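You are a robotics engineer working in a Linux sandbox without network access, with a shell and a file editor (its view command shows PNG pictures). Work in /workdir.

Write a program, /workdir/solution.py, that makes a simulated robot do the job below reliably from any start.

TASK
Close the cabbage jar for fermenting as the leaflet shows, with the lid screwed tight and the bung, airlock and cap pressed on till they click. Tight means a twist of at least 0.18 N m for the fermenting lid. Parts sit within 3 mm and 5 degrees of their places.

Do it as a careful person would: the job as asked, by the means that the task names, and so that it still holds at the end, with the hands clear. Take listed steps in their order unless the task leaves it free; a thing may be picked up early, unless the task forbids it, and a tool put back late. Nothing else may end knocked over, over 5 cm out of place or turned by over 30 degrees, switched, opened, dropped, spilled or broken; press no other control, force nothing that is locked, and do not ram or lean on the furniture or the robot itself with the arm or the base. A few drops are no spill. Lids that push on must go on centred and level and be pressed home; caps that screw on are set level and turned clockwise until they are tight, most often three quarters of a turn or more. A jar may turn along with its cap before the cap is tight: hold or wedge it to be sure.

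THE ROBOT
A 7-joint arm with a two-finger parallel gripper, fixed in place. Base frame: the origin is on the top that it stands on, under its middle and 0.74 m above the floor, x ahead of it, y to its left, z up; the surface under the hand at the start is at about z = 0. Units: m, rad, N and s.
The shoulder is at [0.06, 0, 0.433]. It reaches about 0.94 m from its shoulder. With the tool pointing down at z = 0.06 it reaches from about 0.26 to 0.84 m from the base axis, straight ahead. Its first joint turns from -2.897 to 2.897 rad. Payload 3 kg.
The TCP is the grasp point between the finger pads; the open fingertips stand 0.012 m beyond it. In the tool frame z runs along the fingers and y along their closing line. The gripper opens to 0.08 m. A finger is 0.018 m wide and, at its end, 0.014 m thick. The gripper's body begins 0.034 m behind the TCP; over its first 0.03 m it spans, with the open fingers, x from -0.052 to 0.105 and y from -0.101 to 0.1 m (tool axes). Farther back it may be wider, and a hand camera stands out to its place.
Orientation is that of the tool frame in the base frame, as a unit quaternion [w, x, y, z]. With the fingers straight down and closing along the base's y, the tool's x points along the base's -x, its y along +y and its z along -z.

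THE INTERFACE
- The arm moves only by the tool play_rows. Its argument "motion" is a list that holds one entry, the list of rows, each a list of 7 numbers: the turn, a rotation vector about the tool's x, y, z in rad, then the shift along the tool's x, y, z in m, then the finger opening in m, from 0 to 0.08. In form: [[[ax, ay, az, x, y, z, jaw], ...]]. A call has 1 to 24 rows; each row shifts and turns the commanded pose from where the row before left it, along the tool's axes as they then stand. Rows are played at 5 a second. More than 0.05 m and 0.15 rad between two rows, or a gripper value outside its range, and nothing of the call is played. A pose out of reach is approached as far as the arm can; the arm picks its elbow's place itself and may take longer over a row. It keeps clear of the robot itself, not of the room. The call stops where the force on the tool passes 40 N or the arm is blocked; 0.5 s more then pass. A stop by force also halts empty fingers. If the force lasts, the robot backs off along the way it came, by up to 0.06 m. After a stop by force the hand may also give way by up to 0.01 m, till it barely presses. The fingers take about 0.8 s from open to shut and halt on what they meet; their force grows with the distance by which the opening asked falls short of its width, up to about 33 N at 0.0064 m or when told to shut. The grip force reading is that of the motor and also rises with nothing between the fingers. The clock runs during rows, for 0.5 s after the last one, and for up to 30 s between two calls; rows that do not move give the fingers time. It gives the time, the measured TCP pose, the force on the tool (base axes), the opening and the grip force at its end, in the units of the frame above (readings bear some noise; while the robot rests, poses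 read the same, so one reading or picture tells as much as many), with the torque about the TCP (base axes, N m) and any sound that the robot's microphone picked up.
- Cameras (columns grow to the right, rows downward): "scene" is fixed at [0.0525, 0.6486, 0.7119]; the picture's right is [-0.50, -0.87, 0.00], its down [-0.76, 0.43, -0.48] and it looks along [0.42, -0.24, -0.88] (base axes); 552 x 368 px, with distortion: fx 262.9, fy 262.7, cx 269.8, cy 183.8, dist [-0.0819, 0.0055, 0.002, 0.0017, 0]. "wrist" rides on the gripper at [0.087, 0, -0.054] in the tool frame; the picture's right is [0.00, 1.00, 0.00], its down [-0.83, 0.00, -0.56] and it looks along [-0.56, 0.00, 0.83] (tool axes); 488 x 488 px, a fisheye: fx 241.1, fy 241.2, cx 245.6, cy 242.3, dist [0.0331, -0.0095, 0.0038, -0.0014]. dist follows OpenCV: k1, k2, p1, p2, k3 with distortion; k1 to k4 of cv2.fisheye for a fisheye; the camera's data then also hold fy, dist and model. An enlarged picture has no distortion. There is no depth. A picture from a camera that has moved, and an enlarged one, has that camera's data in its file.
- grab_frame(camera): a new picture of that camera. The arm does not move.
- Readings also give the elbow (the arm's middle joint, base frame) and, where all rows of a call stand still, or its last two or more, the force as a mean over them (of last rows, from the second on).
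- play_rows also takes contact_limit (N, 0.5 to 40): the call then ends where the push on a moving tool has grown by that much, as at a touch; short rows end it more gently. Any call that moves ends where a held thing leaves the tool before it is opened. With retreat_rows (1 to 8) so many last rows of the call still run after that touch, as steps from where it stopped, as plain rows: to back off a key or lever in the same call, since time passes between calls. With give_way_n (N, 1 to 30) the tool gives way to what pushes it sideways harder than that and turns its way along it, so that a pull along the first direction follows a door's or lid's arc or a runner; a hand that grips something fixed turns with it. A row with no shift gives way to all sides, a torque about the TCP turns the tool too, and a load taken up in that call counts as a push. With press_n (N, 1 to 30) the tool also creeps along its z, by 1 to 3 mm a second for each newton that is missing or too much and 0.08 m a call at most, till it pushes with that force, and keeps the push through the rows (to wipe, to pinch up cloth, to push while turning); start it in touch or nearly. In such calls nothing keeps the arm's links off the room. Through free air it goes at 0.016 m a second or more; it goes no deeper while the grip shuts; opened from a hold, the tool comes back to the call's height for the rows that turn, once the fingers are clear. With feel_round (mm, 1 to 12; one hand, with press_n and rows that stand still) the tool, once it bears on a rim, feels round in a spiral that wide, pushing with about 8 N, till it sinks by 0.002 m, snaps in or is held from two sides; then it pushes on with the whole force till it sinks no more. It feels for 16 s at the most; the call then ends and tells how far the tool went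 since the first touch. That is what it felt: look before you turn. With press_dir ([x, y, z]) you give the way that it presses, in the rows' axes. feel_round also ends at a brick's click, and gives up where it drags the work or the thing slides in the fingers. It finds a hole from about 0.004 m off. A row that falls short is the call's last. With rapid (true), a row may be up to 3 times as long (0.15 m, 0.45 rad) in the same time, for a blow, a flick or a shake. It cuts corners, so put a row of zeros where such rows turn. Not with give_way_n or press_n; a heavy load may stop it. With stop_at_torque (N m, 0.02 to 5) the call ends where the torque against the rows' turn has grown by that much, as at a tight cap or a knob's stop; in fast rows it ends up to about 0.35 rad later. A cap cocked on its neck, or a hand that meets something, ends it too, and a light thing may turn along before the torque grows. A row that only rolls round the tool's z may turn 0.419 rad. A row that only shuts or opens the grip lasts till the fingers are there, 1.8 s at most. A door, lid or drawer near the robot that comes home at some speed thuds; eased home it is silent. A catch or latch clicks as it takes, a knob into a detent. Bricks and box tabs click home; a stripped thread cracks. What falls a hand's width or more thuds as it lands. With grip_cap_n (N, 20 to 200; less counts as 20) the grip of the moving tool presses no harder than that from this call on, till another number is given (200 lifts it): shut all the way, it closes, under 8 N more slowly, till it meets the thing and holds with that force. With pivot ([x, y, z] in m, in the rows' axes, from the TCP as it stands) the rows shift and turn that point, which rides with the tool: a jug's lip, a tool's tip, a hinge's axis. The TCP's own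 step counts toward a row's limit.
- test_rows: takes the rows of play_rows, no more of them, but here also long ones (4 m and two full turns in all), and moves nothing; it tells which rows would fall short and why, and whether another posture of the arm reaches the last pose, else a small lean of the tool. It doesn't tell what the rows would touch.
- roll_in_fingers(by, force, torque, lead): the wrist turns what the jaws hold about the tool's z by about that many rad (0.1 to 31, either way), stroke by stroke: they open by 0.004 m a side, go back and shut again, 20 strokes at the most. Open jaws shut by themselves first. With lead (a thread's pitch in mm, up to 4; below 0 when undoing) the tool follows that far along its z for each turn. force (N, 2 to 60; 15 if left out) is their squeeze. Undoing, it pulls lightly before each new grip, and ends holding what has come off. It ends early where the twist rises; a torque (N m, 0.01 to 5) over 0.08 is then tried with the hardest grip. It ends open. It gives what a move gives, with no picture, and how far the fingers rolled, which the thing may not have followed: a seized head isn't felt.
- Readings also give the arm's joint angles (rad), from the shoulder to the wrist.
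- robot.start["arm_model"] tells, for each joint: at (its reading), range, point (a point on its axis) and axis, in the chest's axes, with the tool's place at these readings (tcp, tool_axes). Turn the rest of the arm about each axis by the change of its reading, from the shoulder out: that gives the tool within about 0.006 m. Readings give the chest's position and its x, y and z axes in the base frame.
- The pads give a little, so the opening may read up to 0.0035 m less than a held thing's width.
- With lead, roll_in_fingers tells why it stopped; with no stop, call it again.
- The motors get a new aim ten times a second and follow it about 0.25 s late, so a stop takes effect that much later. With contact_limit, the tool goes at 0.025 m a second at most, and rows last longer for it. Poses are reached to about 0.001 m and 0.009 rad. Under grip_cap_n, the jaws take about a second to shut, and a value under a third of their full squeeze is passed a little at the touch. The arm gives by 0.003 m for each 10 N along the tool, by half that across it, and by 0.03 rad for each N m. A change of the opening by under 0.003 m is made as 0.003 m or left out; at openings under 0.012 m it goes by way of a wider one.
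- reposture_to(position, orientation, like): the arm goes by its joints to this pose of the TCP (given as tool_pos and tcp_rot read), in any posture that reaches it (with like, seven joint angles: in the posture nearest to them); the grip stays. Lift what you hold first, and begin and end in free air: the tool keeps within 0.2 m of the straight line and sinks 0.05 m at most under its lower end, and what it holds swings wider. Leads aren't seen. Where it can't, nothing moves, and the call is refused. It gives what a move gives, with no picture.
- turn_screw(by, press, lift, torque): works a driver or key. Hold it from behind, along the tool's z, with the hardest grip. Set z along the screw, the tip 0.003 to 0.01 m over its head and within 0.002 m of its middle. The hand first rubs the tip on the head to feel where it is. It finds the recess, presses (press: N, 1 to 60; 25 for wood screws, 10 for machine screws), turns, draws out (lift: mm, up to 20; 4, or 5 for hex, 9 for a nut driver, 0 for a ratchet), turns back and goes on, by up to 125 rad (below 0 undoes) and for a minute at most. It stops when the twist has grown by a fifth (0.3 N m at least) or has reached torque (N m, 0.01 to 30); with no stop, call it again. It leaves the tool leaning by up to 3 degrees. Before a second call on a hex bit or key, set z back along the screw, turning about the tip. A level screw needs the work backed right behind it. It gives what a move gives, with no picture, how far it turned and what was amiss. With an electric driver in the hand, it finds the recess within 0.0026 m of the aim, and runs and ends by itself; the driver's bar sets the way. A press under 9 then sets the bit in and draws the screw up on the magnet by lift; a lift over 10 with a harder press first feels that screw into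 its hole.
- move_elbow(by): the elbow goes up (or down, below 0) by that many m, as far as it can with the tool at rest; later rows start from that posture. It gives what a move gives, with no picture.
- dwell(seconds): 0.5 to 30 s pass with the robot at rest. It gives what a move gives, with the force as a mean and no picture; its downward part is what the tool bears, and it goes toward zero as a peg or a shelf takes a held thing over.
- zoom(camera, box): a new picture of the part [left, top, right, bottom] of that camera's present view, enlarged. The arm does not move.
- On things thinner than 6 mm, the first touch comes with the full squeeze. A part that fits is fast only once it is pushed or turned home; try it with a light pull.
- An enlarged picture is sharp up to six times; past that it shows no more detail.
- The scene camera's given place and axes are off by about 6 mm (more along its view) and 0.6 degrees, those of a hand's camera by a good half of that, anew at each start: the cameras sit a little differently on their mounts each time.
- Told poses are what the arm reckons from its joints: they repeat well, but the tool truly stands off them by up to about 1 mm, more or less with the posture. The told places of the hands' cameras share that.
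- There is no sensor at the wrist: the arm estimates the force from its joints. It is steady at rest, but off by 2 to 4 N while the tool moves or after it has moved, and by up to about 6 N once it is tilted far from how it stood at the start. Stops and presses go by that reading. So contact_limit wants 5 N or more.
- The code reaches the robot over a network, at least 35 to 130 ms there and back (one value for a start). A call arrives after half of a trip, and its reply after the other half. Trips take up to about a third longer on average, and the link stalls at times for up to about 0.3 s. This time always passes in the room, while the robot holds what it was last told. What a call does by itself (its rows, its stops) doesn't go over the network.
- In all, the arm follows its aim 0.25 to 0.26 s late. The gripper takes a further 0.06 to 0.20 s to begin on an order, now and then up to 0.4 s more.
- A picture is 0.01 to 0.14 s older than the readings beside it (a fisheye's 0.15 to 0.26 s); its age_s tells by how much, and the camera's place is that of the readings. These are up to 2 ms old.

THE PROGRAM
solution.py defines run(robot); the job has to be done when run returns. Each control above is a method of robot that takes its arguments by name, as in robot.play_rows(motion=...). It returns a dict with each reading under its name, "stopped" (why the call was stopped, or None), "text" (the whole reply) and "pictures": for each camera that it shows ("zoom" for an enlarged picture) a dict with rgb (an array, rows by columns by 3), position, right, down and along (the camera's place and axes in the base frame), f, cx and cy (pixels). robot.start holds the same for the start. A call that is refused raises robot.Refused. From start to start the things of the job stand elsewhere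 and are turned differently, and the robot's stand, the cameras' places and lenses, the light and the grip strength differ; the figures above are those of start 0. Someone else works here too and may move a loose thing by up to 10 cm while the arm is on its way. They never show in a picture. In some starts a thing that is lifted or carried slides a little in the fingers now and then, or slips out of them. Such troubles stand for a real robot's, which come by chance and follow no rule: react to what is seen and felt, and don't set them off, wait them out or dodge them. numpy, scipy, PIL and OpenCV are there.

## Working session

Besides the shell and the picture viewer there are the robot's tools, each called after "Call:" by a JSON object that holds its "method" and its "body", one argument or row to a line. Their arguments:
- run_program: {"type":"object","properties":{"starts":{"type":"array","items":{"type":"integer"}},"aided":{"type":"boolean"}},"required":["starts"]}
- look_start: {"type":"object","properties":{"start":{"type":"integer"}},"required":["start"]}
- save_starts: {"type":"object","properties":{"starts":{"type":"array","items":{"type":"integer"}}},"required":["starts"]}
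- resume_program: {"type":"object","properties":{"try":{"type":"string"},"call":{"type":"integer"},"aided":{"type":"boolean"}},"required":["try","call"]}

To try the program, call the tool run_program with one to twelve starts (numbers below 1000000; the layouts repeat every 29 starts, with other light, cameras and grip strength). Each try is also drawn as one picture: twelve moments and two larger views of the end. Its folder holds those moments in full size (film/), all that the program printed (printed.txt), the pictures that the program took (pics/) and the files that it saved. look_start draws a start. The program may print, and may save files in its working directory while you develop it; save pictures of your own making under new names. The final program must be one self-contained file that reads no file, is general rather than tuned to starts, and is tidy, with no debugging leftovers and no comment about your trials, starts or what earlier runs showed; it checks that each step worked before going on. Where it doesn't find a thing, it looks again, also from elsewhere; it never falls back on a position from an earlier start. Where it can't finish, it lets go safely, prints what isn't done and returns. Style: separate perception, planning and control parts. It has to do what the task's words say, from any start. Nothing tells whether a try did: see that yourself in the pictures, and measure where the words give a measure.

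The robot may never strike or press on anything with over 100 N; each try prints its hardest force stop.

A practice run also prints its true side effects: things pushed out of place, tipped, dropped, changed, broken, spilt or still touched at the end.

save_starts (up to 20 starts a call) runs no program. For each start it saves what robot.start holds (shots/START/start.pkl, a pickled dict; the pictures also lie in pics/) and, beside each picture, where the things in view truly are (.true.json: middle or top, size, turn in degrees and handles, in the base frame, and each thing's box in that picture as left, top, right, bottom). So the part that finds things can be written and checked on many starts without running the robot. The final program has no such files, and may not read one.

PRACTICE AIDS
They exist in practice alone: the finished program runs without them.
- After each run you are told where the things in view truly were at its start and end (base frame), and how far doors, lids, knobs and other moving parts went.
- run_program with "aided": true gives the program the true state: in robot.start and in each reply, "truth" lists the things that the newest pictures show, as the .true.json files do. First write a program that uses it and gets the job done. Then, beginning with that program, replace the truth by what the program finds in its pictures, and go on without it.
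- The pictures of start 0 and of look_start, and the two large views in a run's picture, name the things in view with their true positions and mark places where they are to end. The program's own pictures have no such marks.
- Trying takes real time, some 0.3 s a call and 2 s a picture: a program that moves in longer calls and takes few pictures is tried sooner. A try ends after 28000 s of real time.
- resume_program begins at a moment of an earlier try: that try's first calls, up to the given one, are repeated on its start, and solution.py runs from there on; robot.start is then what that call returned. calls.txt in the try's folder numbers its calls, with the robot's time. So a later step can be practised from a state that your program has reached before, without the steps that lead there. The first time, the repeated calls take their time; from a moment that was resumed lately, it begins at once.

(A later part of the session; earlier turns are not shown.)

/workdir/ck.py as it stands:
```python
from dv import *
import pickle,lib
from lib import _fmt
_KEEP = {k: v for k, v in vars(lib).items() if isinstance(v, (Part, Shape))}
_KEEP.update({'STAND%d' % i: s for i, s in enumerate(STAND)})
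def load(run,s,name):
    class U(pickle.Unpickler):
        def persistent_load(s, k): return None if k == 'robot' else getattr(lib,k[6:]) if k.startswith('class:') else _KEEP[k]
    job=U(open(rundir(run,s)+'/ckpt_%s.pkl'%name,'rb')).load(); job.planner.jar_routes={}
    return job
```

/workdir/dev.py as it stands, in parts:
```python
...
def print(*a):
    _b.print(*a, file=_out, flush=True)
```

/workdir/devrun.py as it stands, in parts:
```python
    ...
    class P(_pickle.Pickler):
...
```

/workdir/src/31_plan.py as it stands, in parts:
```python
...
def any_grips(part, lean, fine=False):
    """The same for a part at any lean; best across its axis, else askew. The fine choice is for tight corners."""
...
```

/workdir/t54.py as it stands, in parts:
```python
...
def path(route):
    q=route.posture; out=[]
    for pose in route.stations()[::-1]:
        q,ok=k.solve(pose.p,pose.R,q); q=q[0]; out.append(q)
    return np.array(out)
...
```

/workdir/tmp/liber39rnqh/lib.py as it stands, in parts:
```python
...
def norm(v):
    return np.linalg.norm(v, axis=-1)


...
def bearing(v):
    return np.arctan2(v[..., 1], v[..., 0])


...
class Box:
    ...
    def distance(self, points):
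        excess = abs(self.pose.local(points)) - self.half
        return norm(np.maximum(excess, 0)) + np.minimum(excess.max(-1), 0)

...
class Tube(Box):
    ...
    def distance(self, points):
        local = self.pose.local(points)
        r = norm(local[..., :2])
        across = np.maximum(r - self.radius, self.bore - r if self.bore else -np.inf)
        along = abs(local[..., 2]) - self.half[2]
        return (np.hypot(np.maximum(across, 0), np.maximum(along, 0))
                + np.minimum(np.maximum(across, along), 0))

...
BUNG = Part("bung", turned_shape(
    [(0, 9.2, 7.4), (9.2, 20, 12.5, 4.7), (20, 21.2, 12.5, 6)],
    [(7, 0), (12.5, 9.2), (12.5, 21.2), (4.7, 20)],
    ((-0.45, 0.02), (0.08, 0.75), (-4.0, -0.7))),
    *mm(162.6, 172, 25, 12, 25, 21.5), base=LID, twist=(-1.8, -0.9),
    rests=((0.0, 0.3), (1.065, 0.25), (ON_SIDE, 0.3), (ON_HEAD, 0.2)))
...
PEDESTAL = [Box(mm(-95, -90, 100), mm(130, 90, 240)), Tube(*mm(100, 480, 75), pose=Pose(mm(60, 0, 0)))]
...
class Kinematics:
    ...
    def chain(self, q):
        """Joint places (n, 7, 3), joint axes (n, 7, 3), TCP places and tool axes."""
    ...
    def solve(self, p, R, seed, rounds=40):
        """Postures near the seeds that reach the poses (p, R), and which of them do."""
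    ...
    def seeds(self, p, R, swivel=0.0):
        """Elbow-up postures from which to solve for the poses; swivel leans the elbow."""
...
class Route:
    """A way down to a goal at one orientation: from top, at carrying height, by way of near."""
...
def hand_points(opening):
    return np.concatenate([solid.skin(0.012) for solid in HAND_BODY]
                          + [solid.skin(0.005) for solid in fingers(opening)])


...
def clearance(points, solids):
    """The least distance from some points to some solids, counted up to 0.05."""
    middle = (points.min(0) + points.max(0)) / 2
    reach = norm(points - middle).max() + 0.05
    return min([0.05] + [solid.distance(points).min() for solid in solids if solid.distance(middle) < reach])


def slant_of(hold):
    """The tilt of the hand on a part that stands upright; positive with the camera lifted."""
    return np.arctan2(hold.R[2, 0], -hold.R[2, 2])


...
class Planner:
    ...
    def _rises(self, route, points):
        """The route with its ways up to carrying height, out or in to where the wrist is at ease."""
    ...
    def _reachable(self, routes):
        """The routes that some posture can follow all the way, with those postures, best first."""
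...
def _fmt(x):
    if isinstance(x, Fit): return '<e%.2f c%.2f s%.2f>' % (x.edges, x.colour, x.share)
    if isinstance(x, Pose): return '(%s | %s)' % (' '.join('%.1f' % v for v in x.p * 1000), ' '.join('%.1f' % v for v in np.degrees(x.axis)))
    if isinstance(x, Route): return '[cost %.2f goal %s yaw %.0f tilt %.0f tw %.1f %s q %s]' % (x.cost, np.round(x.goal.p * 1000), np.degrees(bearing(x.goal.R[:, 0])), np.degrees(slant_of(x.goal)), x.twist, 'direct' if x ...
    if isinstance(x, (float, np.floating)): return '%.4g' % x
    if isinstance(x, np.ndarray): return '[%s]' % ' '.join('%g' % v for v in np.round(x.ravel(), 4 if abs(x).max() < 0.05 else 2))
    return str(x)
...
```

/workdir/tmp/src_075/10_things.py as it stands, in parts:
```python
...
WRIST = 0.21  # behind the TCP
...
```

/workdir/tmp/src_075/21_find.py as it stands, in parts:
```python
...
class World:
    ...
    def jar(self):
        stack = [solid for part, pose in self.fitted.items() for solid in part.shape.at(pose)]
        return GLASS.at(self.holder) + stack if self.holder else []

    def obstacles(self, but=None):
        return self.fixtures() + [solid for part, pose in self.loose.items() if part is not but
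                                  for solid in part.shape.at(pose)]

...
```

```bash
cd /workdir; cat src/00_head.py src/10_things.py; cat t67.py t68.py
```

```text
"""Close the cabbage jar for fermenting, in the order of the leaflet.

Sections: shared geometry, perception, planning, control, and the job itself.
Lengths are in metres unless they pass through mm(); poses are in the base frame.
"""
import bisect
import copy
import functools
import itertools
import re
from dataclasses import dataclass, replace

import cv2
import numpy as np
from scipy import ndimage
from scipy.optimize import least_squares
from scipy.spatial.transform import Rotation

# ======================================================================================
# Shared geometry
# ======================================================================================

X, Y, Z = np.eye(3)


class Trouble(Exception):
    """A step did not work out; the message says what was seen or felt."""


class NoWay(Trouble):
    """No route was found that the arm can take, or the robot refused a call."""


def mm(*values):
    return np.squeeze(np.array(values, float)) / 1000.0


def norm(v):
    return np.linalg.norm(v, axis=-1)


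def unit(v):
    return v / np.maximum(norm(v), 1e-12)[..., None]


def flat(v):
    return np.asarray(v, float) * (1, 1, 0)


def heading(angle):
    return np.stack([np.cos(angle), np.sin(angle), np.zeros_like(angle, float)], -1)


def bearing(v):
    return np.arctan2(v[..., 1], v[..., 0])


def wrap(angle):
    return (angle + np.pi) % (2 * np.pi) - np.pi


def turn(vector):
    return Rotation.from_rotvec(vector).as_matrix()


def turn_vector(matrix):
    return Rotation.from_matrix(matrix).as_rotvec()


def hand_down(yaw, tilt=0.0):
    """Tool axes with the camera side towards yaw; a positive tilt lifts the camera."""
    x = heading(yaw)
    return np.stack([x, np.cross(-Z, x), -Z], 1) @ turn(Y * tilt)


class Pose:
    """A place and a set of axes (the columns of R)."""

    def __init__(self, p=(0, 0, 0), R=None):
        self.p = np.array(p, float)
        self.R = np.eye(3) if R is None else np.array(R, float)

    def __matmul__(self, other):
        if isinstance(other, Pose):
            return Pose(self.p + self.R @ other.p, self.R @ other.R)
        return np.asarray(other) @ self.R.T + self.p

    def __add__(self, shift):
        return Pose(self.p + shift, self.R)

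    @property
    def axis(self):
        return self.R[:, 2]

    @property
    def lean(self):
        return np.arccos(np.clip(self.R[2, 2], -1, 1))

    def inverse(self):
        return Pose(-self.p @ self.R, self.R.T)

    def local(self, points):
        return (points - self.p) @ self.R

    def at_height(self, z):
        return Pose((self.p[0], self.p[1], z), self.R)

    def turned(self, vector, about=None):
        """This pose after a turn (base axes) about a point, by default its own place."""
        about = self.p if about is None else about
        return Pose(about + turn(vector) @ (self.p - about), turn(vector) @ self.R)

    def towards(self, other, share):
        return Pose(self.p + share * (other.p - self.p),
                    self.R @ turn(share * turn_vector(self.R.T @ other.R)))

    def gap(self, other):
        return norm(other.p - self.p), norm(turn_vector(self.R.T @ other.R))


class Box:
    def __init__(self, low, high, pose=None):
        low, high = np.array(low, float), np.array(high, float)
        self.half = (high - low) / 2
        self.pose = (pose or Pose()) @ Pose((high + low) / 2)

    def moved(self, pose):
        return Box(-self.half, self.half, pose @ self.pose)

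    def distance(self, points):
        excess = abs(self.pose.local(points)) - self.half
        return norm(np.maximum(excess, 0)) + np.minimum(excess.max(-1), 0)

    def hides(self, points, eye):
        """Whether the way from each point to the eye passes through this solid's box."""
        start = self.pose.local(points)
        way = self.pose.local(eye) - start + 1e-12
        a, b = (-self.half - start) / way, (self.half - start) / way
        return np.maximum(np.minimum(a, b).max(-1), 0) < np.minimum(np.maximum(a, b).min(-1), 1)

    def skin(self, spacing):
        """Points all over the surface."""
        ticks = [np.linspace(-h, h, int(np.ceil(2 * h / spacing)) + 1) for h in self.half]
        points = np.stack(np.meshgrid(*ticks), -1).reshape(-1, 3)
        return self.pose @ points[(abs(points) >= self.half - 1e-9).any(1)]


class Tube(Box):
    """A cylinder along z, solid or with a bore."""

    def __init__(self, bottom, top, radius, bore=0.0, pose=None):
        super().__init__((-radius, -radius, bottom), (radius, radius, top), pose)
        self.radius, self.bore = radius, bore

    def moved(self, pose):
        return Tube(-self.half[2], self.half[2], self.radius, self.bore, pose @ self.pose)

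    def distance(self, points):
        local = self.pose.local(points)
        r = norm(local[..., :2])
        across = np.maximum(r - self.radius, self.bore - r if self.bore else -np.inf)
        along = abs(local[..., 2]) - self.half[2]
        return (np.hypot(np.maximum(across, 0), np.maximum(along, 0))
                + np.minimum(np.maximum(across, along), 0))

    def skin(self, spacing):
        count = max(6, int(np.ceil(2 * np.pi * self.radius / spacing)))
        ring = np.concatenate([radius * heading(np.arange(count) * 2 * np.pi / count)
                               for radius in {self.radius, self.bore} - {0}])
        heights = np.linspace(-1, 1, int(np.ceil(2 * self.half[2] / spacing)) + 1) * self.half[2]
        return self.pose @ np.concatenate([ring + z * Z for z in heights])


def distance(solids, points):
    nearest = np.full(np.shape(points)[:-1], np.inf)
    for solid in solids:
        nearest = np.minimum(nearest, solid.distance(points))
    return nearest


def circle(radius, z, centre=(0, 0)):
    """Points and tangents of a level circle, given in mm."""
    angles = np.linspace(0, 2 * np.pi, int(np.clip(2.5 * radius, 24, 72)), endpoint=False)
    return mm(*centre, z) + mm(radius) * heading(angles), heading(angles + np.pi / 2)


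def segment(start, end, count):
    """Points and tangents along a straight edge, given in mm; its very ends are left out."""
    start, end = mm(start, end)
    points = start + np.linspace(0.08, 0.92, count)[:, None] * (end - start)
    return points, np.tile(unit(end - start), (count, 1))


def polygon(*corners, count):
    return [segment(a, b, count) for a, b in zip(corners, corners[1:] + corners[:1])]


def rectangle(half_x, half_y, z, x=0.0, count=16):
    return polygon(*[(x + i * half_x, j * half_y, z)
                     for i, j in ((1, 1), (-1, 1), (-1, -1), (1, -1))], count=count)


@dataclass(eq=False)
class Shape:
    """A rigid thing: its solids, the lines that show on it, and its colour.

    The colour is a range for log(R/G), log(B/G) and log(G), each less the table top's value.
    """
    solids: list
    lines: list
    colour: tuple = None

    def at(self, pose):
        return [solid.moved(pose) for solid in self.solids]

    @property
    def size(self):
        return max(norm(points).max() for points, _ in self.lines)

    def narrowed(self, scale):
        """This round shape with all its radii scaled."""
        return Shape([Tube(-s.half[2], s.half[2], scale * s.radius, scale * s.bore, s.pose) for s in self.solids],
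                     [(points * (scale, scale, 1), tangents) for points, tangents in self.lines], self.colour)


def turned_shape(sections, rims, colour):
    """A round thing from sections (bottom, top, radius, bore) and rims (radius, z), in mm."""
    return Shape([Tube(*mm(*section)) for section in sections],
                 [circle(*rim) for rim in rims], colour)


WOOD = ((-0.10, 0.10), (-0.20, 0.16), (-1.0, 0.7))
KRAUT = ((-0.42, -0.15), (-0.15, 0.22), (-0.4, 0.8))
SHADOW = ((-0.3, 0.5), (-0.4, 0.6), (-4.0, -0.85))

HOLDER = Shape(
    [Box(mm(-70, -70, 0), mm(70, 70, 30))],
    rectangle(70.2, 70.2, 30.3)
    + [circle(5.4, 31.5, centre) for centre in itertools.product((-59.4, 59.4), repeat=2)],
    ((-0.12, 0.35), (0.05, 0.5), (-2.2, -0.45)))
GLASS = Shape([Box(mm(-47, -47, 10), mm(47, 47, 118)), Tube(*mm(118, 148, 43, 36.5))], [])
NECK = turned_shape([(140, 148, 39.6, 36.7)], [(39.6, 148), (36.7, 148)], None)
BLOCK = Shape(
    [Box(mm(-65, -30, 0), mm(65, 30, 22))],
    rectangle(65, 30, 22) + rectangle(7.5, 7.5, 22, -35, 5) + rectangle(5, 5, 22, 35, 5))
LEAFLET = Shape(
    [Box(mm(-210, 0, 0), mm(210, 2, 282), Pose(R=turn(Z * side)) @ Pose(mm(0, -96.5, 0), turn(-X * 0.349)))
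     for side in (0, np.pi)],
    polygon((-210, -96.5, 0), (210, -96.5, 0), (210, 0, 265), (-210, 0, 265), count=24),
    ((-0.30, -0.10), (0.18, 0.48), (-0.9, 0.7)))
WALL = Shape([Box((0, -2, 0), (0.5, 2, 2))], [])
BOWL = turned_shape([(0, 40, 90), (40, 85, 115), (85, 126, 133)], [(129, 125)],
                    ((-0.30, -0.14), (0.24, 0.50), (-1.4, 1.0)))
CABBAGE = turned_shape([(0, 137, 80)], [(74, 68)], ((-0.47, -0.30), (-0.18, 0.16), (-0.4, 0.8)))


@dataclass(eq=False)
class Part:
    """A part of the kit. Its frame sits in the middle of its foot, z along its axis."""
    name: str
    shape: Shape
    seat: float            # height of its foot in the closed jar
    mouth: float           # height of its foot where it first meets what it goes on
    grip: float            # how far above its foot the TCP takes it
    floor: float           # the fingertips stay higher above its foot than this
    width: float           # what the fingers close on
    squeeze: float         # opening asked for while it is held
    offset: float = 0.0    # from its axis to the place where it is gripped
    play: float = 0.003    # before it is made fast, it may stand this high above its seat
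    slack: float = 0.002   # and this far off its axis
    drop: float = 0.0      # it is let go this far above its seat
    ease: float = 0.012    # and the fingers then open by this much
    base: "Part" = None    # the part that it is centred on, if that is not the jar itself
    slant: float = 0.0     # the hand's best tilt while it puts the part on
    twist: tuple = (0.0,)  # how far clockwise the hand should be free to turn it there, best first
    rests: tuple = ((0.0, 0.2),)  # leans at which it rests on the table, best first, each with
    #                               how far from that lean it may be let go

    @property
    def radius(self):
        return max(solid.radius for solid in self.shape.solids)

    @property
    def height(self):
        return max(solid.pose.p[2] + solid.half[2] for solid in self.shape.solids)

    def middle(self, pose):
        return pose @ (Z * self.height / 2)

    def foot_height(self, lean):
        """How high its foot is when it touches the table at this lean."""
        return np.max([solid.radius * np.sin(lean) - (solid.pose.p[2] + end * solid.half[2]) * np.cos(lean)
                       for solid in self.shape.solids for end in (-1, 1)], 0)

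    def resting(self, spot, lean, yaw=0.0):
        """Its pose with its middle over a spot on a level top, leaning towards yaw."""
        axes = turn(Z * yaw) @ turn(Y * lean)
        return Pose(spot - flat(axes[:, 2]) * self.height / 2 + Z * self.foot_height(lean), axes)

    def spot(self, pose):
        """The spot that it rests over."""
        return flat(self.middle(pose)) + Z * (pose.p[2] - self.foot_height(pose.lean))


ON_SIDE, ON_HEAD = np.pi / 2, np.pi

DISC = Part("follower disc", turned_shape(
    [(0, 4, 34), (4, 47, 6), (47, 49, 4)], [(34, 0), (34, 4), (4, 49)],
    ((-0.29, -0.13), (0.24, 0.48), (-0.3, 0.9))),
    *mm(95, 148, 41, 28, 12, 0), ease=0.009, rests=((0.0, 1.0), (2.149, 0.3)))
WEIGHT = Part("weight", turned_shape(
    [(0, 20, 32, 7), (20, 40, 14, 7)], [(32, 0), (32, 20), (14, 40), (7, 40)],
    ((-0.72, -0.28), (0.46, 0.80), (-1.3, 0.3))),
    *mm(99, 148, 42, 29, 28, 0), slack=0.0017, drop=0.001, ease=0.004,
    rests=((0.0, 0.5), (ON_SIDE, 0.2), (2.304, 0.2), (ON_HEAD, 0.2)))
SEAL = Part("rim seal", turned_shape(
    [(0, 11, 43, 34)], [(43, 0), (43, 11), (34, 0), (34, 11), (36.3, 0), (41.2, 0)],
    ((0.25, 1.4), (-0.35, 0.35), (-1.8, 0.3))),
    *mm(140, 148, 16, 3, 9, 0, 38.5), rests=((0.0, 0.8), (ON_SIDE, 0.1), (ON_HEAD, 0.2)))
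LID = Part("lid", turned_shape(
    [(0, 24.1, 47.5), (24.1, 40.8, 21.8, 7.9), (40.8, 42, 21, 9.3)],
    [(47.5, 0), (47.5, 24.1), (7.9, 40.8)],
    ((-1.0, -0.42), (-0.05, 0.40), (-1.5, 0.3))),
    *mm(130, 151, 40.5, 27, 44, 0), play=0.0105, twist=tuple(np.radians((300, 210, 150, 90, 60))))
BUNG = Part("bung", turned_shape(
    [(0, 0.6, 6.4), (0.6, 9.5, 7.4), (9.5, 20, 12.5, 4.7), (20, 21.2, 12.5, 6)],
    [(7, 0.6), (12.5, 9.5), (12.5, 21.2), (4.7, 20)],
    ((-0.45, 0.02), (0.08, 0.75), (-4.0, -0.7))),
    *mm(162.6, 172, 25, 12, 25, 21.5), base=LID, twist=(-1.8, -0.9),
    rests=((0.0, 0.3), (1.065, 0.25), (ON_SIDE, 0.3), (ON_HEAD, 0.2)))
AIRLOCK = Part("airlock", turned_shape(
    [(0, 17, 4.25), (17, 20, 8), (20, 23, 11), (23, 26, 14), (26, 79, 17)],
    [(3.3, 0), (8, 17), (17, 26), (17.1, 51), (17.1, 52.1), (17, 79), (14.8, 79)],
    ((-0.48, -0.22), (0.30, 0.62), (-0.35, 0.9))),
    *mm(167, 184, 59, 30, 34, 28), base=BUNG, slant=-0.8, rests=((ON_SIDE, 0.2), (ON_HEAD, 0.2)))
BELL = Part("bell", turned_shape(
    [(0, 30.7, 11.5)], [(10.3, 0), (11.5, 0), (11.5, 28.4), (11.1, 30.7)],
    ((-0.08, 0.4), (-3.5, -0.25), (-1.5, 0.8))),
    *mm(202, 246, 34, 20, 23, 17), slack=0.003, drop=0.024, base=AIRLOCK,
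    rests=((0.0, 0.35), (ON_SIDE, 0.5), (ON_HEAD, 0.2)))
CAP = Part("cap", turned_shape(
    [(0, 14.7, 20)], [(18.5, 0), (20, 0), (20, 11.5), (19.6, 14.7)],
    ((-1.3, -0.38), (0.74, 1.5), (-1.5, 0.4))),
    *mm(235, 246, 15, 2, 40, 33), base=AIRLOCK, rests=((0.0, 0.8), (ON_SIDE, 0.2), (ON_HEAD, 0.2)))
PARTS = (DISC, WEIGHT, SEAL, LID, BUNG, AIRLOCK, BELL, CAP)
SNAP_FITS = (BUNG, AIRLOCK, CAP)
THREAD_PITCH = 0.0045

PEDESTAL = [Box(mm(-95, -90, 100), mm(130, 90, 240)), Tube(*mm(100, 480, 75), pose=Pose(mm(60, 0, 0)))]
STAND = PEDESTAL + [Box(mm(-195, -125, 75), mm(143, 220, 100)), Tube(*mm(100, 900, 30), pose=Pose(mm(-150, 170, 0)))]
WRIST = 0.21  # behind the TCP
CAMERA = Pose(mm(86.6, 0, -53.9), turn(-Y * 0.5972) @ turn(Z * np.pi / 2))
OPEN_PADS = Shape(
    [Box(mm(-8.2, y, -5.9), mm(9.3, y + 9.2, 9)) for y in (40, -49.2)],
    [segment(np.multiply(a, (1, side, 1)), np.multiply(b, (1, side, 1)), 8) for side in (1, -1)
     for a, b in (((9.3, 42, 9), (9.3, 47.5, 9)), ((9.3, 49.2, 8), (9.3, 49.2, -5)),
                  ((9.3, 42, -5.9), (9.3, 47.5, -5.9)), ((-8.2, 41.5, -5.9), (-8.2, 47.5, -5.9)),
                  ((7, 48, -5.9), (-8, 48, -5.9)))],
    ((-0.5, 0.3), (-0.4, 0.7), (-4.0, -0.6)))
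HAND_BODY = [Box(mm(-32, -101, -100), mm(32, 101, -34)),
             Box(mm(-52, -22, -100), mm(-20, 22, -45)),
             Box(mm(30, -12, -112), mm(80, 12, -66)),
             Box(mm(68, -22, -92), mm(116, 22, -40)),
             Box(mm(-24, -92, -142), mm(24, 92, -100)),
             Tube(*mm(-160, -100, 46))]


def fingers(opening):
    """The two fingers, in the tool frame; they widen towards the hand."""
    steps = ((-9, 12, 0, 14, 9), (-18, -9, 2, 22, 10), (-34, -18, 6, 33, 11))
    return [Box(mm(-half, inner, bottom), mm(half, outer, top),
                Pose(side * Y * opening / 2, turn(Z * np.pi * (side < 0))))
            for side in (1, -1) for bottom, top, inner, outer, half in steps]
from ck import *
from lib import _fmt
job=load(76,16,'bung'); w,P=job.world,job.planner; k=P.kinematics
pose=w.loose[BUNG]; print(_fmt(pose), w.holder.local(pose.p), list(p.name for p in w.loose))
t0=time.time(); g=any_grips(BUNG,0.0,True); print(len(g),time.time()-t0)
for r in itertools.islice(P.to_cornered(BUNG,pose),5):
    print(_fmt(r),r.gap,time.time()-t0)
from ck import *
from lib import _fmt
job=load(76,16,'bung'); w,P=job.world,job.planner; k=P.kinematics
pose=w.loose[BUNG]
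g=any_grips(BUNG,0.0,True)
H=HOLDER.at(w.holder); J=w.jar(); O=[s for s in w.obstacles(but=BUNG)]
rows=[]
for hold,op,c in g:
    goal=pose@hold
    a=wrap(bearing(goal.R[:,1])-bearing(w.holder.R[:,1]))
    if abs(np.sin(a))>0.2: continue
    pts=goal@hand_points(op)
    rows.append((min(clearance(pts,H),clearance(pts,J)),clearance(pts,H),clearance(pts,J),clearance(pts,O),clearance(pts,BUNG.shape.at(pose)),np.degrees(a),np.degrees(slant_of(goal)),hold.p*1000))
rows.sort(key=lambda r:-r[0])
for r in rows[:14]: print(np.round(np.array(r[:5])*1000,1),np.round(r[5:7]),np.round(r[7],1))
print()
avoid=O+J; graze=BUNG.shape.at(pose)
for hold,op,c in g:
    goal=pose@hold; pts=goal@hand_points(op)
    if abs(np.sin(wrap(bearing(goal.R[:,1])-bearing(w.holder.R[:,1]))))>0.3 or clearance(pts,avoid)<0.002: continue
    r=Route(goal,-0.055*goal.axis,op,c); rs=P._rises(r,hand_points(op)); ok=P._reachable(rs)
    print('tilt %.0f yaw %.0f'%(np.degrees(slant_of(goal)),np.degrees(bearing(goal.R[:,0]))),len(rs),len(ok),[(round(P._arm_gap(x.path,avoid),3),[round(1000*clearance(s@hand_points(op),avoid)) for s in x.stations()]) for x in ok[:1]], np.round(rs[0].rise,3))
```

```bash
cd /workdir; cat src/40_arm.py
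```

```text
# ======================================================================================
# Control
# ======================================================================================

class Arm:
    """The robot's motion calls, in terms of poses. Every move starts from the measured pose."""

    GIVE = 0.0003  # of the arm along the tool, for each newton

    def __init__(self, robot):
        self.robot, self.reading = robot, robot.start
        self.jaw = 0.08          # the opening that the rows ask for
        self.clicked = False     # a snap was heard, and no pop after it
        self.slipped = False     # since the last grip, the robot has told of a thing leaving the fingers
        self.at_rest = True
        self.lag = np.zeros(3)   # how far the last short move ended from its goal
        self.trim = Pose()       # from the reading to the pose that the latest picture gave

    @property
    def _told(self):
        quaternion = np.roll(self.reading["tcp_rot"], -1)
        return Pose(self.reading["tool_pos"], Rotation.from_quat(quaternion).as_matrix())

    @property
    def pose(self):
        return self._told @ self.trim

    def align(self, pose):
        """Takes a better value for the present pose."""
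        self.trim = self._told.inverse() @ pose

    @property
    def joints(self):
        return np.array(self.reading["joint angles"])

    @property
    def opening(self):
        return self.reading["opening"]

    @property
    def pull(self):
        """The downward force on the tool."""
        return -self.reading["wrist_force"][2]

    def call(self, name, **arguments):
        try:
            return getattr(self.robot, name)(**arguments)
        except self.robot.Refused as refusal:
            note("refused", name, str(refusal))
            raise NoWay(f"the robot refused {name} ({refusal})") from None

    def _read(self, reply, watch_load=True):
        self.reading, self.at_rest, self.lag = reply, False, np.zeros(3)
        for sound in re.findall("snap|click|pop", str(reply.get("heard"))):
            self.clicked = sound != "pop"
        if watch_load and "left the tool" in (reply["stopped"] or ""):
            self.slipped = True
            raise Trouble("it slipped out of the fingers")
        return reply["stopped"]

    def _row(self, start, end):
        return [*turn_vector(start.R.T @ end.R).tolist(), *start.local(end.p).tolist(), float(self.jaw)]

    def _rows_through(self, poses):
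        return [self._row(*pair) for pair in zip([self.pose] + poses, poses)]

    def _rows(self, goal, step):
        start = self.pose + -self.lag / 2
        shift, angle = start.gap(goal)
        shares = np.linspace(0, 1, 2 + int(max(shift / step, angle / 0.14)))
        poses = [start.towards(goal, share) for share in shares]
        return [self._row(*pair) for pair in zip(poses, poses[1:])]

    def _still(self, count):
        return [self._row(Pose(), Pose())] * count

    def _play(self, rows, **options):
        """Plays rows; returns why they were stopped, if they were."""
        for first in range(0, len(rows), 24):
            stopped = self._read(self.call("play_rows", motion=[rows[first:first + 24]], **options))
            if stopped:
                return stopped
        return None

    def rest(self):
        if not self.at_rest:
            self._read(self.call("dwell", seconds=0.5))
            self.at_rest = True

    def can_follow(self, poses):
        return "every row is in reach" in self.call("test_rows", motion=[self._rows_through(poses)])["text"]

    def jump(self, pose, posture):
        """Goes by the joints, through free air. Returns False if the robot finds no way."""
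        quaternion = np.roll(Rotation.from_matrix(pose.R).as_quat(), 1)
        try:
            stopped = self._read(self.call(
                "reposture_to", position=pose.p.tolist(), orientation=quaternion.tolist(), like=posture.tolist()))
        except NoWay:
            return False
        if stopped:
            raise Trouble(f"the arm stopped on its way ({stopped})")
        return True

    def move(self, goal, step=0.03):
        short = self.pose.gap(goal)[0] < 0.005
        stopped = self._play(self._rows(goal, step))
        if stopped or self.pose.gap(goal)[0] > 0.01:
            raise Trouble(f"the hand did not get where it was sent ({stopped or 'out of reach'})")
        self.lag = (self.pose.p - goal.p) * short

    def settle(self, goal):
        """Moves, and corrects what a press or the friction of the joints leaves over."""
        for _ in range(6):
            self.move(goal)
            if self.pose.gap(goal)[0] < 0.0005:
                return

    def feel(self, goal, limit, step=0.01):
        """Moves slowly until the goal or a touch. Returns whether it was stopped."""
        return bool(self._play(self._rows(goal, step), contact_limit=limit))

    def grip(self, opening):
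        """Opens or shuts the fingers. A soft thing that gives in the grip is not a slip."""
        self.jaw, self.slipped = opening, False
        for _ in range(2):
            if not self._read(self.call("play_rows", motion=[self._still(1)]), watch_load=False):
                return

    def press(self, force):
        self._play(self._still(8), press_n=force, press_dir=(-self.pose.R[2]).tolist())

    def ease_off(self):
        """Lets a press fade, and takes back the depth by which the arm's aim still lies under the tool."""
        self.press(4)
        self._play([self._row(self.pose, self.pose + Z * max(0.0, -self.pull) * self.GIVE)])

    def twist(self, poses, torque):
        """Goes through poses until the torque grows by so much. Returns why it was stopped; empty if it was not."""
        return self._play(self._rows_through(poses), stop_at_torque=torque) or ""

    def sweep(self, poses):
        if self._play(self._rows_through(poses)):
            raise Trouble("the hand touched something as it turned")


class Eyes:
    """Takes pictures and wraps them as views."""

    def __init__(self, arm):
        self.arm = arm
        self.cameras = {"wrist": Camera(), "scene": Camera()}
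        self.first = {name: self._wide_view(name, arm.reading["pictures"][name]) for name in self.cameras}

    def _view(self, name, picture):
        body = HAND_BODY[:2] if name == "wrist" else HAND_BODY
        hand = [solid.moved(self.arm.pose) for solid in body + fingers(self.arm.opening)]
        view = View(picture, self.cameras[name], hand)
        if name == "wrist":
            self.arm.align(view.tool)
        return view

    def _wide_view(self, name, picture):
        view = self._view(name, picture)
        view.learn_wood()
        return view

    def wide(self):
        """The whole view from the hand."""
        self.arm.rest()
        return self._wide_view("wrist", self.arm.call("grab_frame", camera="wrist")["pictures"]["wrist"])

    def close(self, point, radius):
        """An enlarged view from the hand of everything within radius of a point."""
        self.arm.rest()
        lens = copy.copy(self.first["wrist"])
        lens.told = self.arm.pose @ CAMERA
        half = np.clip(radius / lens.pixel_size(point), lens.size[0] / 12, lens.size[0] / 3)
        middle = np.clip(lens.project(point), half, lens.size - half)
        box = np.r_[middle - half, middle + half].round().astype(int).tolist()
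        return self._view("wrist", self.arm.call("zoom", camera="wrist", box=box)["pictures"]["zoom"])
```

```bash
cd /workdir; cat > t69.py <<'EOF'
from ck import *
from lib import _fmt
job=load(76,16,'bung'); w,P=job.world,job.planner; k=P.kinematics
pose=w.loose[BUNG]
print('holder',_fmt(w.holder),'bung',_fmt(pose), 'foot',k.foot)
for p,ps in w.loose.items(): print(p.name,_fmt(ps))
g=any_grips(BUNG,0.0,True)
J=w.jar(); O=[s for s in w.obstacles(but=BUNG)]
avoid=O+J
for i,s in enumerate(avoid): print(i,type(s).__name__,np.round(s.pose.p,3),np.round(s.half,3))
def balls(postures):
    joints, axes, tcp, tool = k.chain(postures)
    elbow, wrist, flange = joints[:, 3], joints[:, 4], joints[:, 6]
    b = [(elbow + share * (wrist - elbow), 0.085) for share in (0.25, 0.5, 0.75, 1)]
    b += [(joints[:, 2], 0.11), (elbow, 0.11)]
    b += [(wrist + 0.085 * axes[:, 5] - back * axes[:, 4], 0.068) for back in (0, 0.1)]
    b += [(flange - back * axes[:, 6], 0.055) for back in (0.06, 0.12)]
    return b, norm(tcp - WRIST * tool[:, :, 2] - joints[:, 0]).min()
n=0
for hold,op,c in g:
    goal=pose@hold; pts=goal@hand_points(op)
    if pts[:,2].min()<0.002 or clearance(pts,avoid)<0.002: continue
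    r=Route(goal,-0.055*goal.axis,op,c); rs=P._rises(r,hand_points(op)); ok=P._reachable(rs)
    print('tilt %.0f yaw %.0f'%(np.degrees(slant_of(goal)),np.degrees(bearing(goal.R[:,0]))),len(ok), np.round(hold.p*1000,1))
    for x in ok[:3]:
        b,sh=balls(x.path)
        out=[]
        for bi,(c_,rad) in enumerate(b):
            for si,s in enumerate(avoid):
                if s in PEDESTAL: continue
                d=s.distance(c_)-rad
                if d.min()<0: out.append((bi,si,int(d.argmin()),round(float(d.min()),3)))
        print('   ',np.round(x.path[0],2),out,round(sh,3))
    n+=1
    if n>8: break
EOF
python t69.py; cat src/21_find.py | sed -n 230,372p
```

```text
holder (506.0 146.3 0.6 | 0.0 0.0 57.3) bung (458.5 75.2 -0.0 | 0.0 0.0 57.3) foot [0.06 0.   0.  ]
bung (458.5 75.2 -0.0 | 0.0 0.0 57.3)
airlock (329.4 -130.5 17.0 | -23.6 -52.2 0.0)
bell (407.9 2.0 -0.0 | 0.0 0.0 57.3)
cap (224.7 34.5 0.0 | 0.0 0.0 57.3)
0 Box [0.018 0.    0.17 ] [0.112 0.09  0.07 ]
1 Tube [0.06 0.   0.29] [0.075 0.075 0.19 ]
2 Box [-0.026  0.048  0.088] [0.169 0.172 0.013]
3 Tube [-0.15  0.17  0.5 ] [0.03 0.03 0.4 ]
4 Box [0.678 0.053 0.132] [0.21  0.001 0.141]
5 Box [ 0.749 -0.01   0.132] [0.21  0.001 0.141]
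6 Box [ 0.26  -0.077  0.011] [0.065 0.03  0.011]
7 Box [0.506 0.146 0.016] [0.07  0.07  0.015]
8 Box [ 1.045 -0.311  1.   ] [0.25 2.   1.  ]
9 Tube [ 0.331 -0.499  0.068] [0.08  0.08  0.068]
10 Tube [1.098 0.306 0.02 ] [0.09 0.09 0.02]
11 Tube [1.098 0.306 0.062] [0.115 0.115 0.023]
12 Tube [1.098 0.306 0.106] [0.133 0.133 0.02 ]
13 Tube [ 0.326 -0.138  0.017] [0.004 0.004 0.008]
14 Tube [ 0.322 -0.147  0.017] [0.008 0.008 0.001]
15 Tube [ 0.321 -0.15   0.017] [0.011 0.011 0.001]
16 Tube [ 0.319 -0.153  0.017] [0.014 0.014 0.001]
17 Tube [ 0.308 -0.178  0.017] [0.017 0.017 0.027]
18 Tube [0.408 0.002 0.015] [0.012 0.012 0.015]
19 Tube [0.225 0.035 0.007] [0.02  0.02  0.007]
20 Box [0.506 0.146 0.065] [0.047 0.047 0.054]
21 Tube [0.506 0.146 0.134] [0.043 0.043 0.015]
22 Tube [0.507 0.147 0.097] [0.034 0.034 0.002]
23 Tube [0.506 0.147 0.121] [0.006 0.006 0.022]
24 Tube [0.506 0.147 0.143] [0.004 0.004 0.001]
25 Tube [0.506 0.147 0.109] [0.032 0.032 0.01 ]
26 Tube [0.506 0.147 0.129] [0.014 0.014 0.01 ]
27 Tube [0.506 0.146 0.146] [0.043 0.043 0.006]
28 Tube [0.506 0.146 0.142] [0.048 0.048 0.012]
29 Tube [0.506 0.146 0.162] [0.022 0.022 0.008]
30 Tube [0.506 0.146 0.171] [0.021 0.021 0.001]
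tilt -17 yaw -140 0 [-3.1 -2.6 25. ]
tilt -17 yaw -135 1 [-2.8 -2.8 25. ]
    [-0.53  0.95  0.64  2.56  0.56 -0.52 -1.48] [(4, 3, 8, -0.065)] 0.344
tilt -17 yaw -130 1 [-2.6 -3.1 25. ]
    [-0.61  1.    0.74  2.52  0.73 -0.52 -1.77] [(4, 3, 8, -0.055)] 0.346
    fit = fits[max(fits, key=lambda scale: fits[scale].edges + scale / 2)]
    note("in hand", part.name, fit, "shift", (tool.local(fit.pose.p) - hold.inverse().p) * 1000, "turn", np.degrees(turn_vector(tool.R.T @ fit.pose.R @ hold.R)))
    return fit.pose.inverse() @ tool if fit.edges > 0.45 else None


def find_on_jar(views, part, seat):
    """The pose of a part at or somewhat above its seat, from views from different sides."""
    spread = (0.0012, 0.0012, 0.0012, 0.02, 0.02, 0)
    fit = match(views, part.shape, seat, spread)
    note("on jar", part.name, fit, seat.inverse() @ fit.pose)
    if fit.score < 0.6:
        rises = np.arange(0.006, part.mouth - part.seat + 0.006, 0.006)
        fit = best([match(views, part.shape, seat + Z * rise, (0.0036, 0.0036, 0.0036, sway, sway, 0))
                    for rise in rises for sway in (0.06, 0.25)], fit.score + 0.08) or fit
        note("on jar, wider", part.name, fit, seat.inverse() @ fit.pose)
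    return fit.pose if fit.edges > 0.4 and fit.colour > 0.15 else None


class World:
    """What is known about the things on the table."""

    def __init__(self):
        self.holder = self.neck = self.leaflet = self.block = self.wall = None
        self.clutter = {}  # the fit from the nearest view, for the bowl and the cabbage
        self.loose, self.last_seen, self.fitted = {}, {}, {}
        self.mistakes = {part: [] for part in PARTS}  # poses at which a part was thought to be, in vain
        self.table = TableTop()

    def fixtures(self):
        placed = [(LEAFLET, self.leaflet), (BLOCK, self.block), (HOLDER, self.holder), (WALL, self.wall)]
        placed += [(shape, Pose(flat(fit.pose.p))) for shape, fit in self.clutter.items()]
        return STAND + [solid for shape, pose in placed if pose for solid in shape.at(pose)]

    def jar(self):
        stack = [solid for part, pose in self.fitted.items() for solid in part.shape.at(pose)]
        return GLASS.at(self.holder) + stack if self.holder else []

    def obstacles(self, but=None):
        return self.fixtures() + [solid for part, pose in self.loose.items() if part is not but
                                  for solid in part.shape.at(pose)]

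    def screens(self):
        return self.fixtures() + self.jar()

    def levels(self):
        """The heights of the tops that a falling part can land on."""
        lid = [LID.seat + solid.pose.p[2] + solid.half[2] for solid in LID.shape.solids[::2]]
        return [0.0, 0.022, 0.03, 0.1] + lid * (LID in self.fitted)

    def forget(self, part):
        self.mistakes[part].append(self.loose.pop(part))

    def seat(self, part):
        """Where the part belongs: upright, on the axis of the part that carries it."""
        below = self.fitted.get(part.base)
        place = below @ (Z * part.base.height) if below else self.neck.p
        return Pose(place).at_height(part.seat)

    def see_neck(self, views):
        """Measures the jar's own axis; the jar has some play in its holder."""
        guess = Pose(flat(self.holder.p))
        fit = match(views, NECK, guess, (0.001, 0.001, 0.0005, 0, 0, 0))
        note("neck", fit, guess.inverse() @ fit.pose)
        self.neck = fit.pose if fit.edges > 0.35 else self.neck or guess

    def centred(self, part):
        """Whether a part on the jar stands upright on its axis, at most its play too high."""
        pose, seat = self.fitted[part], self.seat(part)
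        return norm(flat(pose.p - seat.p)) < part.slack and pose.lean < 0.06 and pose.p[2] - seat.p[2] < part.play

    def seated(self, part):
        return self.centred(part) and self.fitted[part].p[2] < part.seat + 0.0025

    def study(self, views, wanted):
        """Takes in wide views: drops what is no longer in its place, and seeks what is missing.
        Returns whether any part or obstacle turned out to be elsewhere."""
        before = [*self.loose.values(), *(fit.pose for fit in self.clutter.values())]
        for view in views:
            self.table.add(view)
            self._verify(view)
        self._seek_fixtures(views)
        for part in wanted:
            rests, levels = (part.rests, self.levels()) if part in self.last_seen else (part.rests[:1], [0.0])
            pose = self.loose.get(part) or self._locate(views, part, rests, levels)
            if pose:
                self.loose[part] = self.last_seen[part] = pose
        return before != [*self.loose.values(), *(fit.pose for fit in self.clutter.values())]

    def _seek_fixtures(self, views):
        self.leaflet = self.leaflet or find_leaflet(views, self.table)
        if self.leaflet:
            place, across = self.leaflet.p, self.leaflet.R[:, 1]
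            self.wall = self.table.edge(place, across * np.sign(across @ (place - self.holder.p)))
        for view in views:
            self.block = self.block or find_block(view)
            for shape in (BOWL, CABBAGE):
                fit, known = find_clutter(view, self.table, shape), self.clutter.get(shape)
                if fit and (not known or fit.pixel < 0.8 * known.pixel):
                    note("clutter", shape is CABBAGE, fit, fit.pose)
                    self.clutter[shape] = fit

    def _locate(self, views, part, rests, levels):
        """The pose where the views best agree that the part rests, or None."""
        def same(a, b):
            return norm(a.p - b.p) < 0.02 and abs(a.lean - b.lean) < 0.1

        screens, others, places = self.screens(), self.obstacles(but=part), []
        fits = [fit for view in views for level in levels for fit in find_part(view, part, rests, screens, level)]
        for fit in sorted(fits, key=lambda fit: fit.pixel):
            if distance(others, part.middle(fit.pose)) > 0 and not any(same(fit.pose, other.pose) for other in places):
                places.append(fit)
        for fit in places:
            seen = [fit] + [follow(view, part, fit.pose, 0.006, screens) for view in views
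                            if view.shows(part.middle(fit.pose), screens)]
            fit.edges, fit.colour = np.average([(other.edges, other.colour) for other in seen], 0,
                                               [other.share / other.pixel for other in seen])
            fit.edges -= 0.2 * sum(same(fit.pose, mistake) for mistake in self.mistakes[part])
        fit = best(places, 0.48)
        note("located", part.name, fit, fit and fit.pose, len(places))
        return fit and fit.pose

    def _verify(self, view):
        for part, pose in list(self.loose.items()):
            screens = self.obstacles(but=part) + self.jar()
            if view.pixel_size(pose.p) < 0.0026 and Outline(view, part.shape, pose, screens).share > 0.8:
                fit = follow(view, part, pose, 0.003, screens)
                if fit.score < 0.35:
                    note("gone", part.name, fit)
                    self.forget(part)

    def look_again(self, view, part):
        """The exact pose of a loose part from a close view, or None if it is no longer there."""
        pose, screens = self.loose[part], self.screens()
        same = follow(view, part, pose, 0.005, screens)
        spot = part.spot(same.pose)
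        others = fit_rests(view, part, spot + Z * patch_height(part, pose.lean), spot[2], part.rests, screens)
        same, *others = (rated(view, part, fit.pose, screens) for fit in [same] + others)
        note("close look", part.name, same, *["%.1f" % fit.pose.lean + _fmt(fit) for fit in others if fit.score > 0.5])
        fit = best(others, same.score + 0.03) or same
        if fit.edges < 0.6:
            return self.forget(part)
        self.loose[part] = right_face(view, fit.pose) if part is SEAL else fit.pose
        return self.loose[part]
```

```bash
cd /workdir; ls runs/076_start16 | head -30; ls runs/076_start16/film
```

```text
calls.txt
ckpt_bung.pkl
ckpt_bung.pkl.meta
ckpt_disc.pkl
ckpt_disc.pkl.meta
ckpt_lid.pkl
ckpt_lid.pkl.meta
ckpt_seal.pkl
ckpt_seal.pkl.meta
ckpt_weight.pkl
ckpt_weight.pkl.meta
dev.txt
film
film.png
log.pkl
pics
printed.txt
solution.py
00_0s.png
01_28s.png
02_70s.png
03_88s.png
04_112s.png
05_144s.png
06_184s.png
07_232s.png
08_290s.png
09_342s.png
10_450s.png
11_559s.png
```

```bash
cd /workdir; cat > t70.py <<'EOF'
from ck import *
from lib import _fmt
job=load(76,16,'bung'); w,P=job.world,job.planner; k=P.kinematics
print(np.round(k.low,2),np.round(k.high,2))
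pose=w.loose[BUNG]
g=any_grips(BUNG,0.0,True)
J=w.jar(); O=[s for s in w.obstacles(but=BUNG)]
avoid=O+J
for hold,op,c in g:
    goal=pose@hold; pts=goal@hand_points(op)
    if pts[:,2].min()<0.002 or clearance(pts,avoid)<0.002: continue
    r=Route(goal,-0.055*goal.axis,op,c); rs=P._rises(r,hand_points(op)); 
    print('tilt %.0f yaw %.0f'%(np.degrees(slant_of(goal)),np.degrees(bearing(goal.R[:,0]))), np.round(hold.p*1000,1), round(1000*clearance(pts,avoid),1))
    for sw in (-1.2,-0.7,0,0.7,1.2):
        q=k.seeds(goal.p,goal.R,sw); s,ok=k.solve(goal.p,goal.R,q); print('   ',sw,ok,np.round(s[0],2))
    for x in P._reachable(rs): print(np.round(x.path,2))
EOF
python t70.py
```

```text
[-2.86 -1.73 -2.86  0.1  -2.86 -0.58 -3.65] [2.86 1.73 2.86 3.17 2.86 3.12 2.08]
tilt -17 yaw -140 [-3.1 -2.6 25. ] 2.8
    -1.2 [ True] [ 0.42  0.72 -0.12  2.31  2.31  0.25 -2.66]
    -0.7 [ True] [-0.41  0.89  0.51  2.59  0.36 -0.52 -1.14]
    0 [ True] [-0.39  0.88  0.48  2.59  0.32 -0.51 -1.1 ]
    0.7 [ True] [-0.01  0.81  0.03  2.59 -0.35 -0.52 -0.36]
    1.2 [ True] [-0.01  0.81  0.02  2.59 -0.35 -0.52 -0.36]
tilt -17 yaw -135 [-2.8 -2.8 25. ] 4.5
    -1.2 [ True] [ 0.36  0.71 -0.07  2.31  2.25  0.24 -2.72]
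    -0.7 [ True] [-0.53  0.95  0.64  2.56  0.56 -0.52 -1.48]
    0 [ True] [-0.44  0.89  0.53  2.58  0.37 -0.48 -1.25]
    0.7 [ True] [-0.08  0.81  0.08  2.58 -0.36 -0.48 -0.48]
    1.2 [ True] [-0.01  0.81 -0.01  2.57 -0.48 -0.5  -0.35]
[[-0.53  0.95  0.64  2.56  0.56 -0.52 -1.48]
 [-0.56  0.89  0.67  2.6   0.58 -0.5  -1.47]
 [-0.58  0.82  0.7   2.65  0.59 -0.47 -1.47]
 [-0.61  0.75  0.73  2.69  0.61 -0.44 -1.46]
 [-0.65  0.58  0.81  2.75  0.67 -0.33 -1.43]
 [-0.73  0.39  0.92  2.8   0.71 -0.18 -1.39]
 [-1.05  0.09  1.3   2.81  0.93  0.08 -1.47]
 [-0.87 -0.45  1.12  2.79  1.17  0.61 -1.53]
 [-0.79 -0.68  0.94  2.76  1.05  0.87 -1.42]]
tilt -17 yaw -130 [-2.6 -3.1 25. ] 2.8
    -1.2 [ True] [ 0.3   0.71 -0.03  2.31  2.19  0.23 -2.77]
    -0.7 [ True] [-0.61  1.    0.74  2.52  0.73 -0.52 -1.77]
    0 [ True] [-0.47  0.9   0.56  2.57  0.41 -0.45 -1.4 ]
    0.7 [ True] [-0.16  0.81  0.15  2.58 -0.32 -0.44 -0.64]
    1.2 [ True] [-0.08  0.81  0.04  2.56 -0.48 -0.46 -0.47]
[[-0.61  1.    0.74  2.52  0.73 -0.52 -1.77]
 [-0.64  0.94  0.76  2.57  0.76 -0.49 -1.77]
 [-0.66  0.87  0.79  2.61  0.78 -0.46 -1.76]
 [-0.69  0.8   0.82  2.65  0.81 -0.43 -1.76]
 [-0.7   0.61  0.88  2.7   0.9  -0.3  -1.74]
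 [-0.71  0.38  0.93  2.75  0.98 -0.13 -1.71]
 [-0.73  0.04  0.98  2.79  1.03  0.16 -1.64]
 [-0.75 -0.37  0.98  2.8   1.07  0.56 -1.57]
 [-0.72 -0.63  0.86  2.77  0.98  0.85 -1.48]]
```

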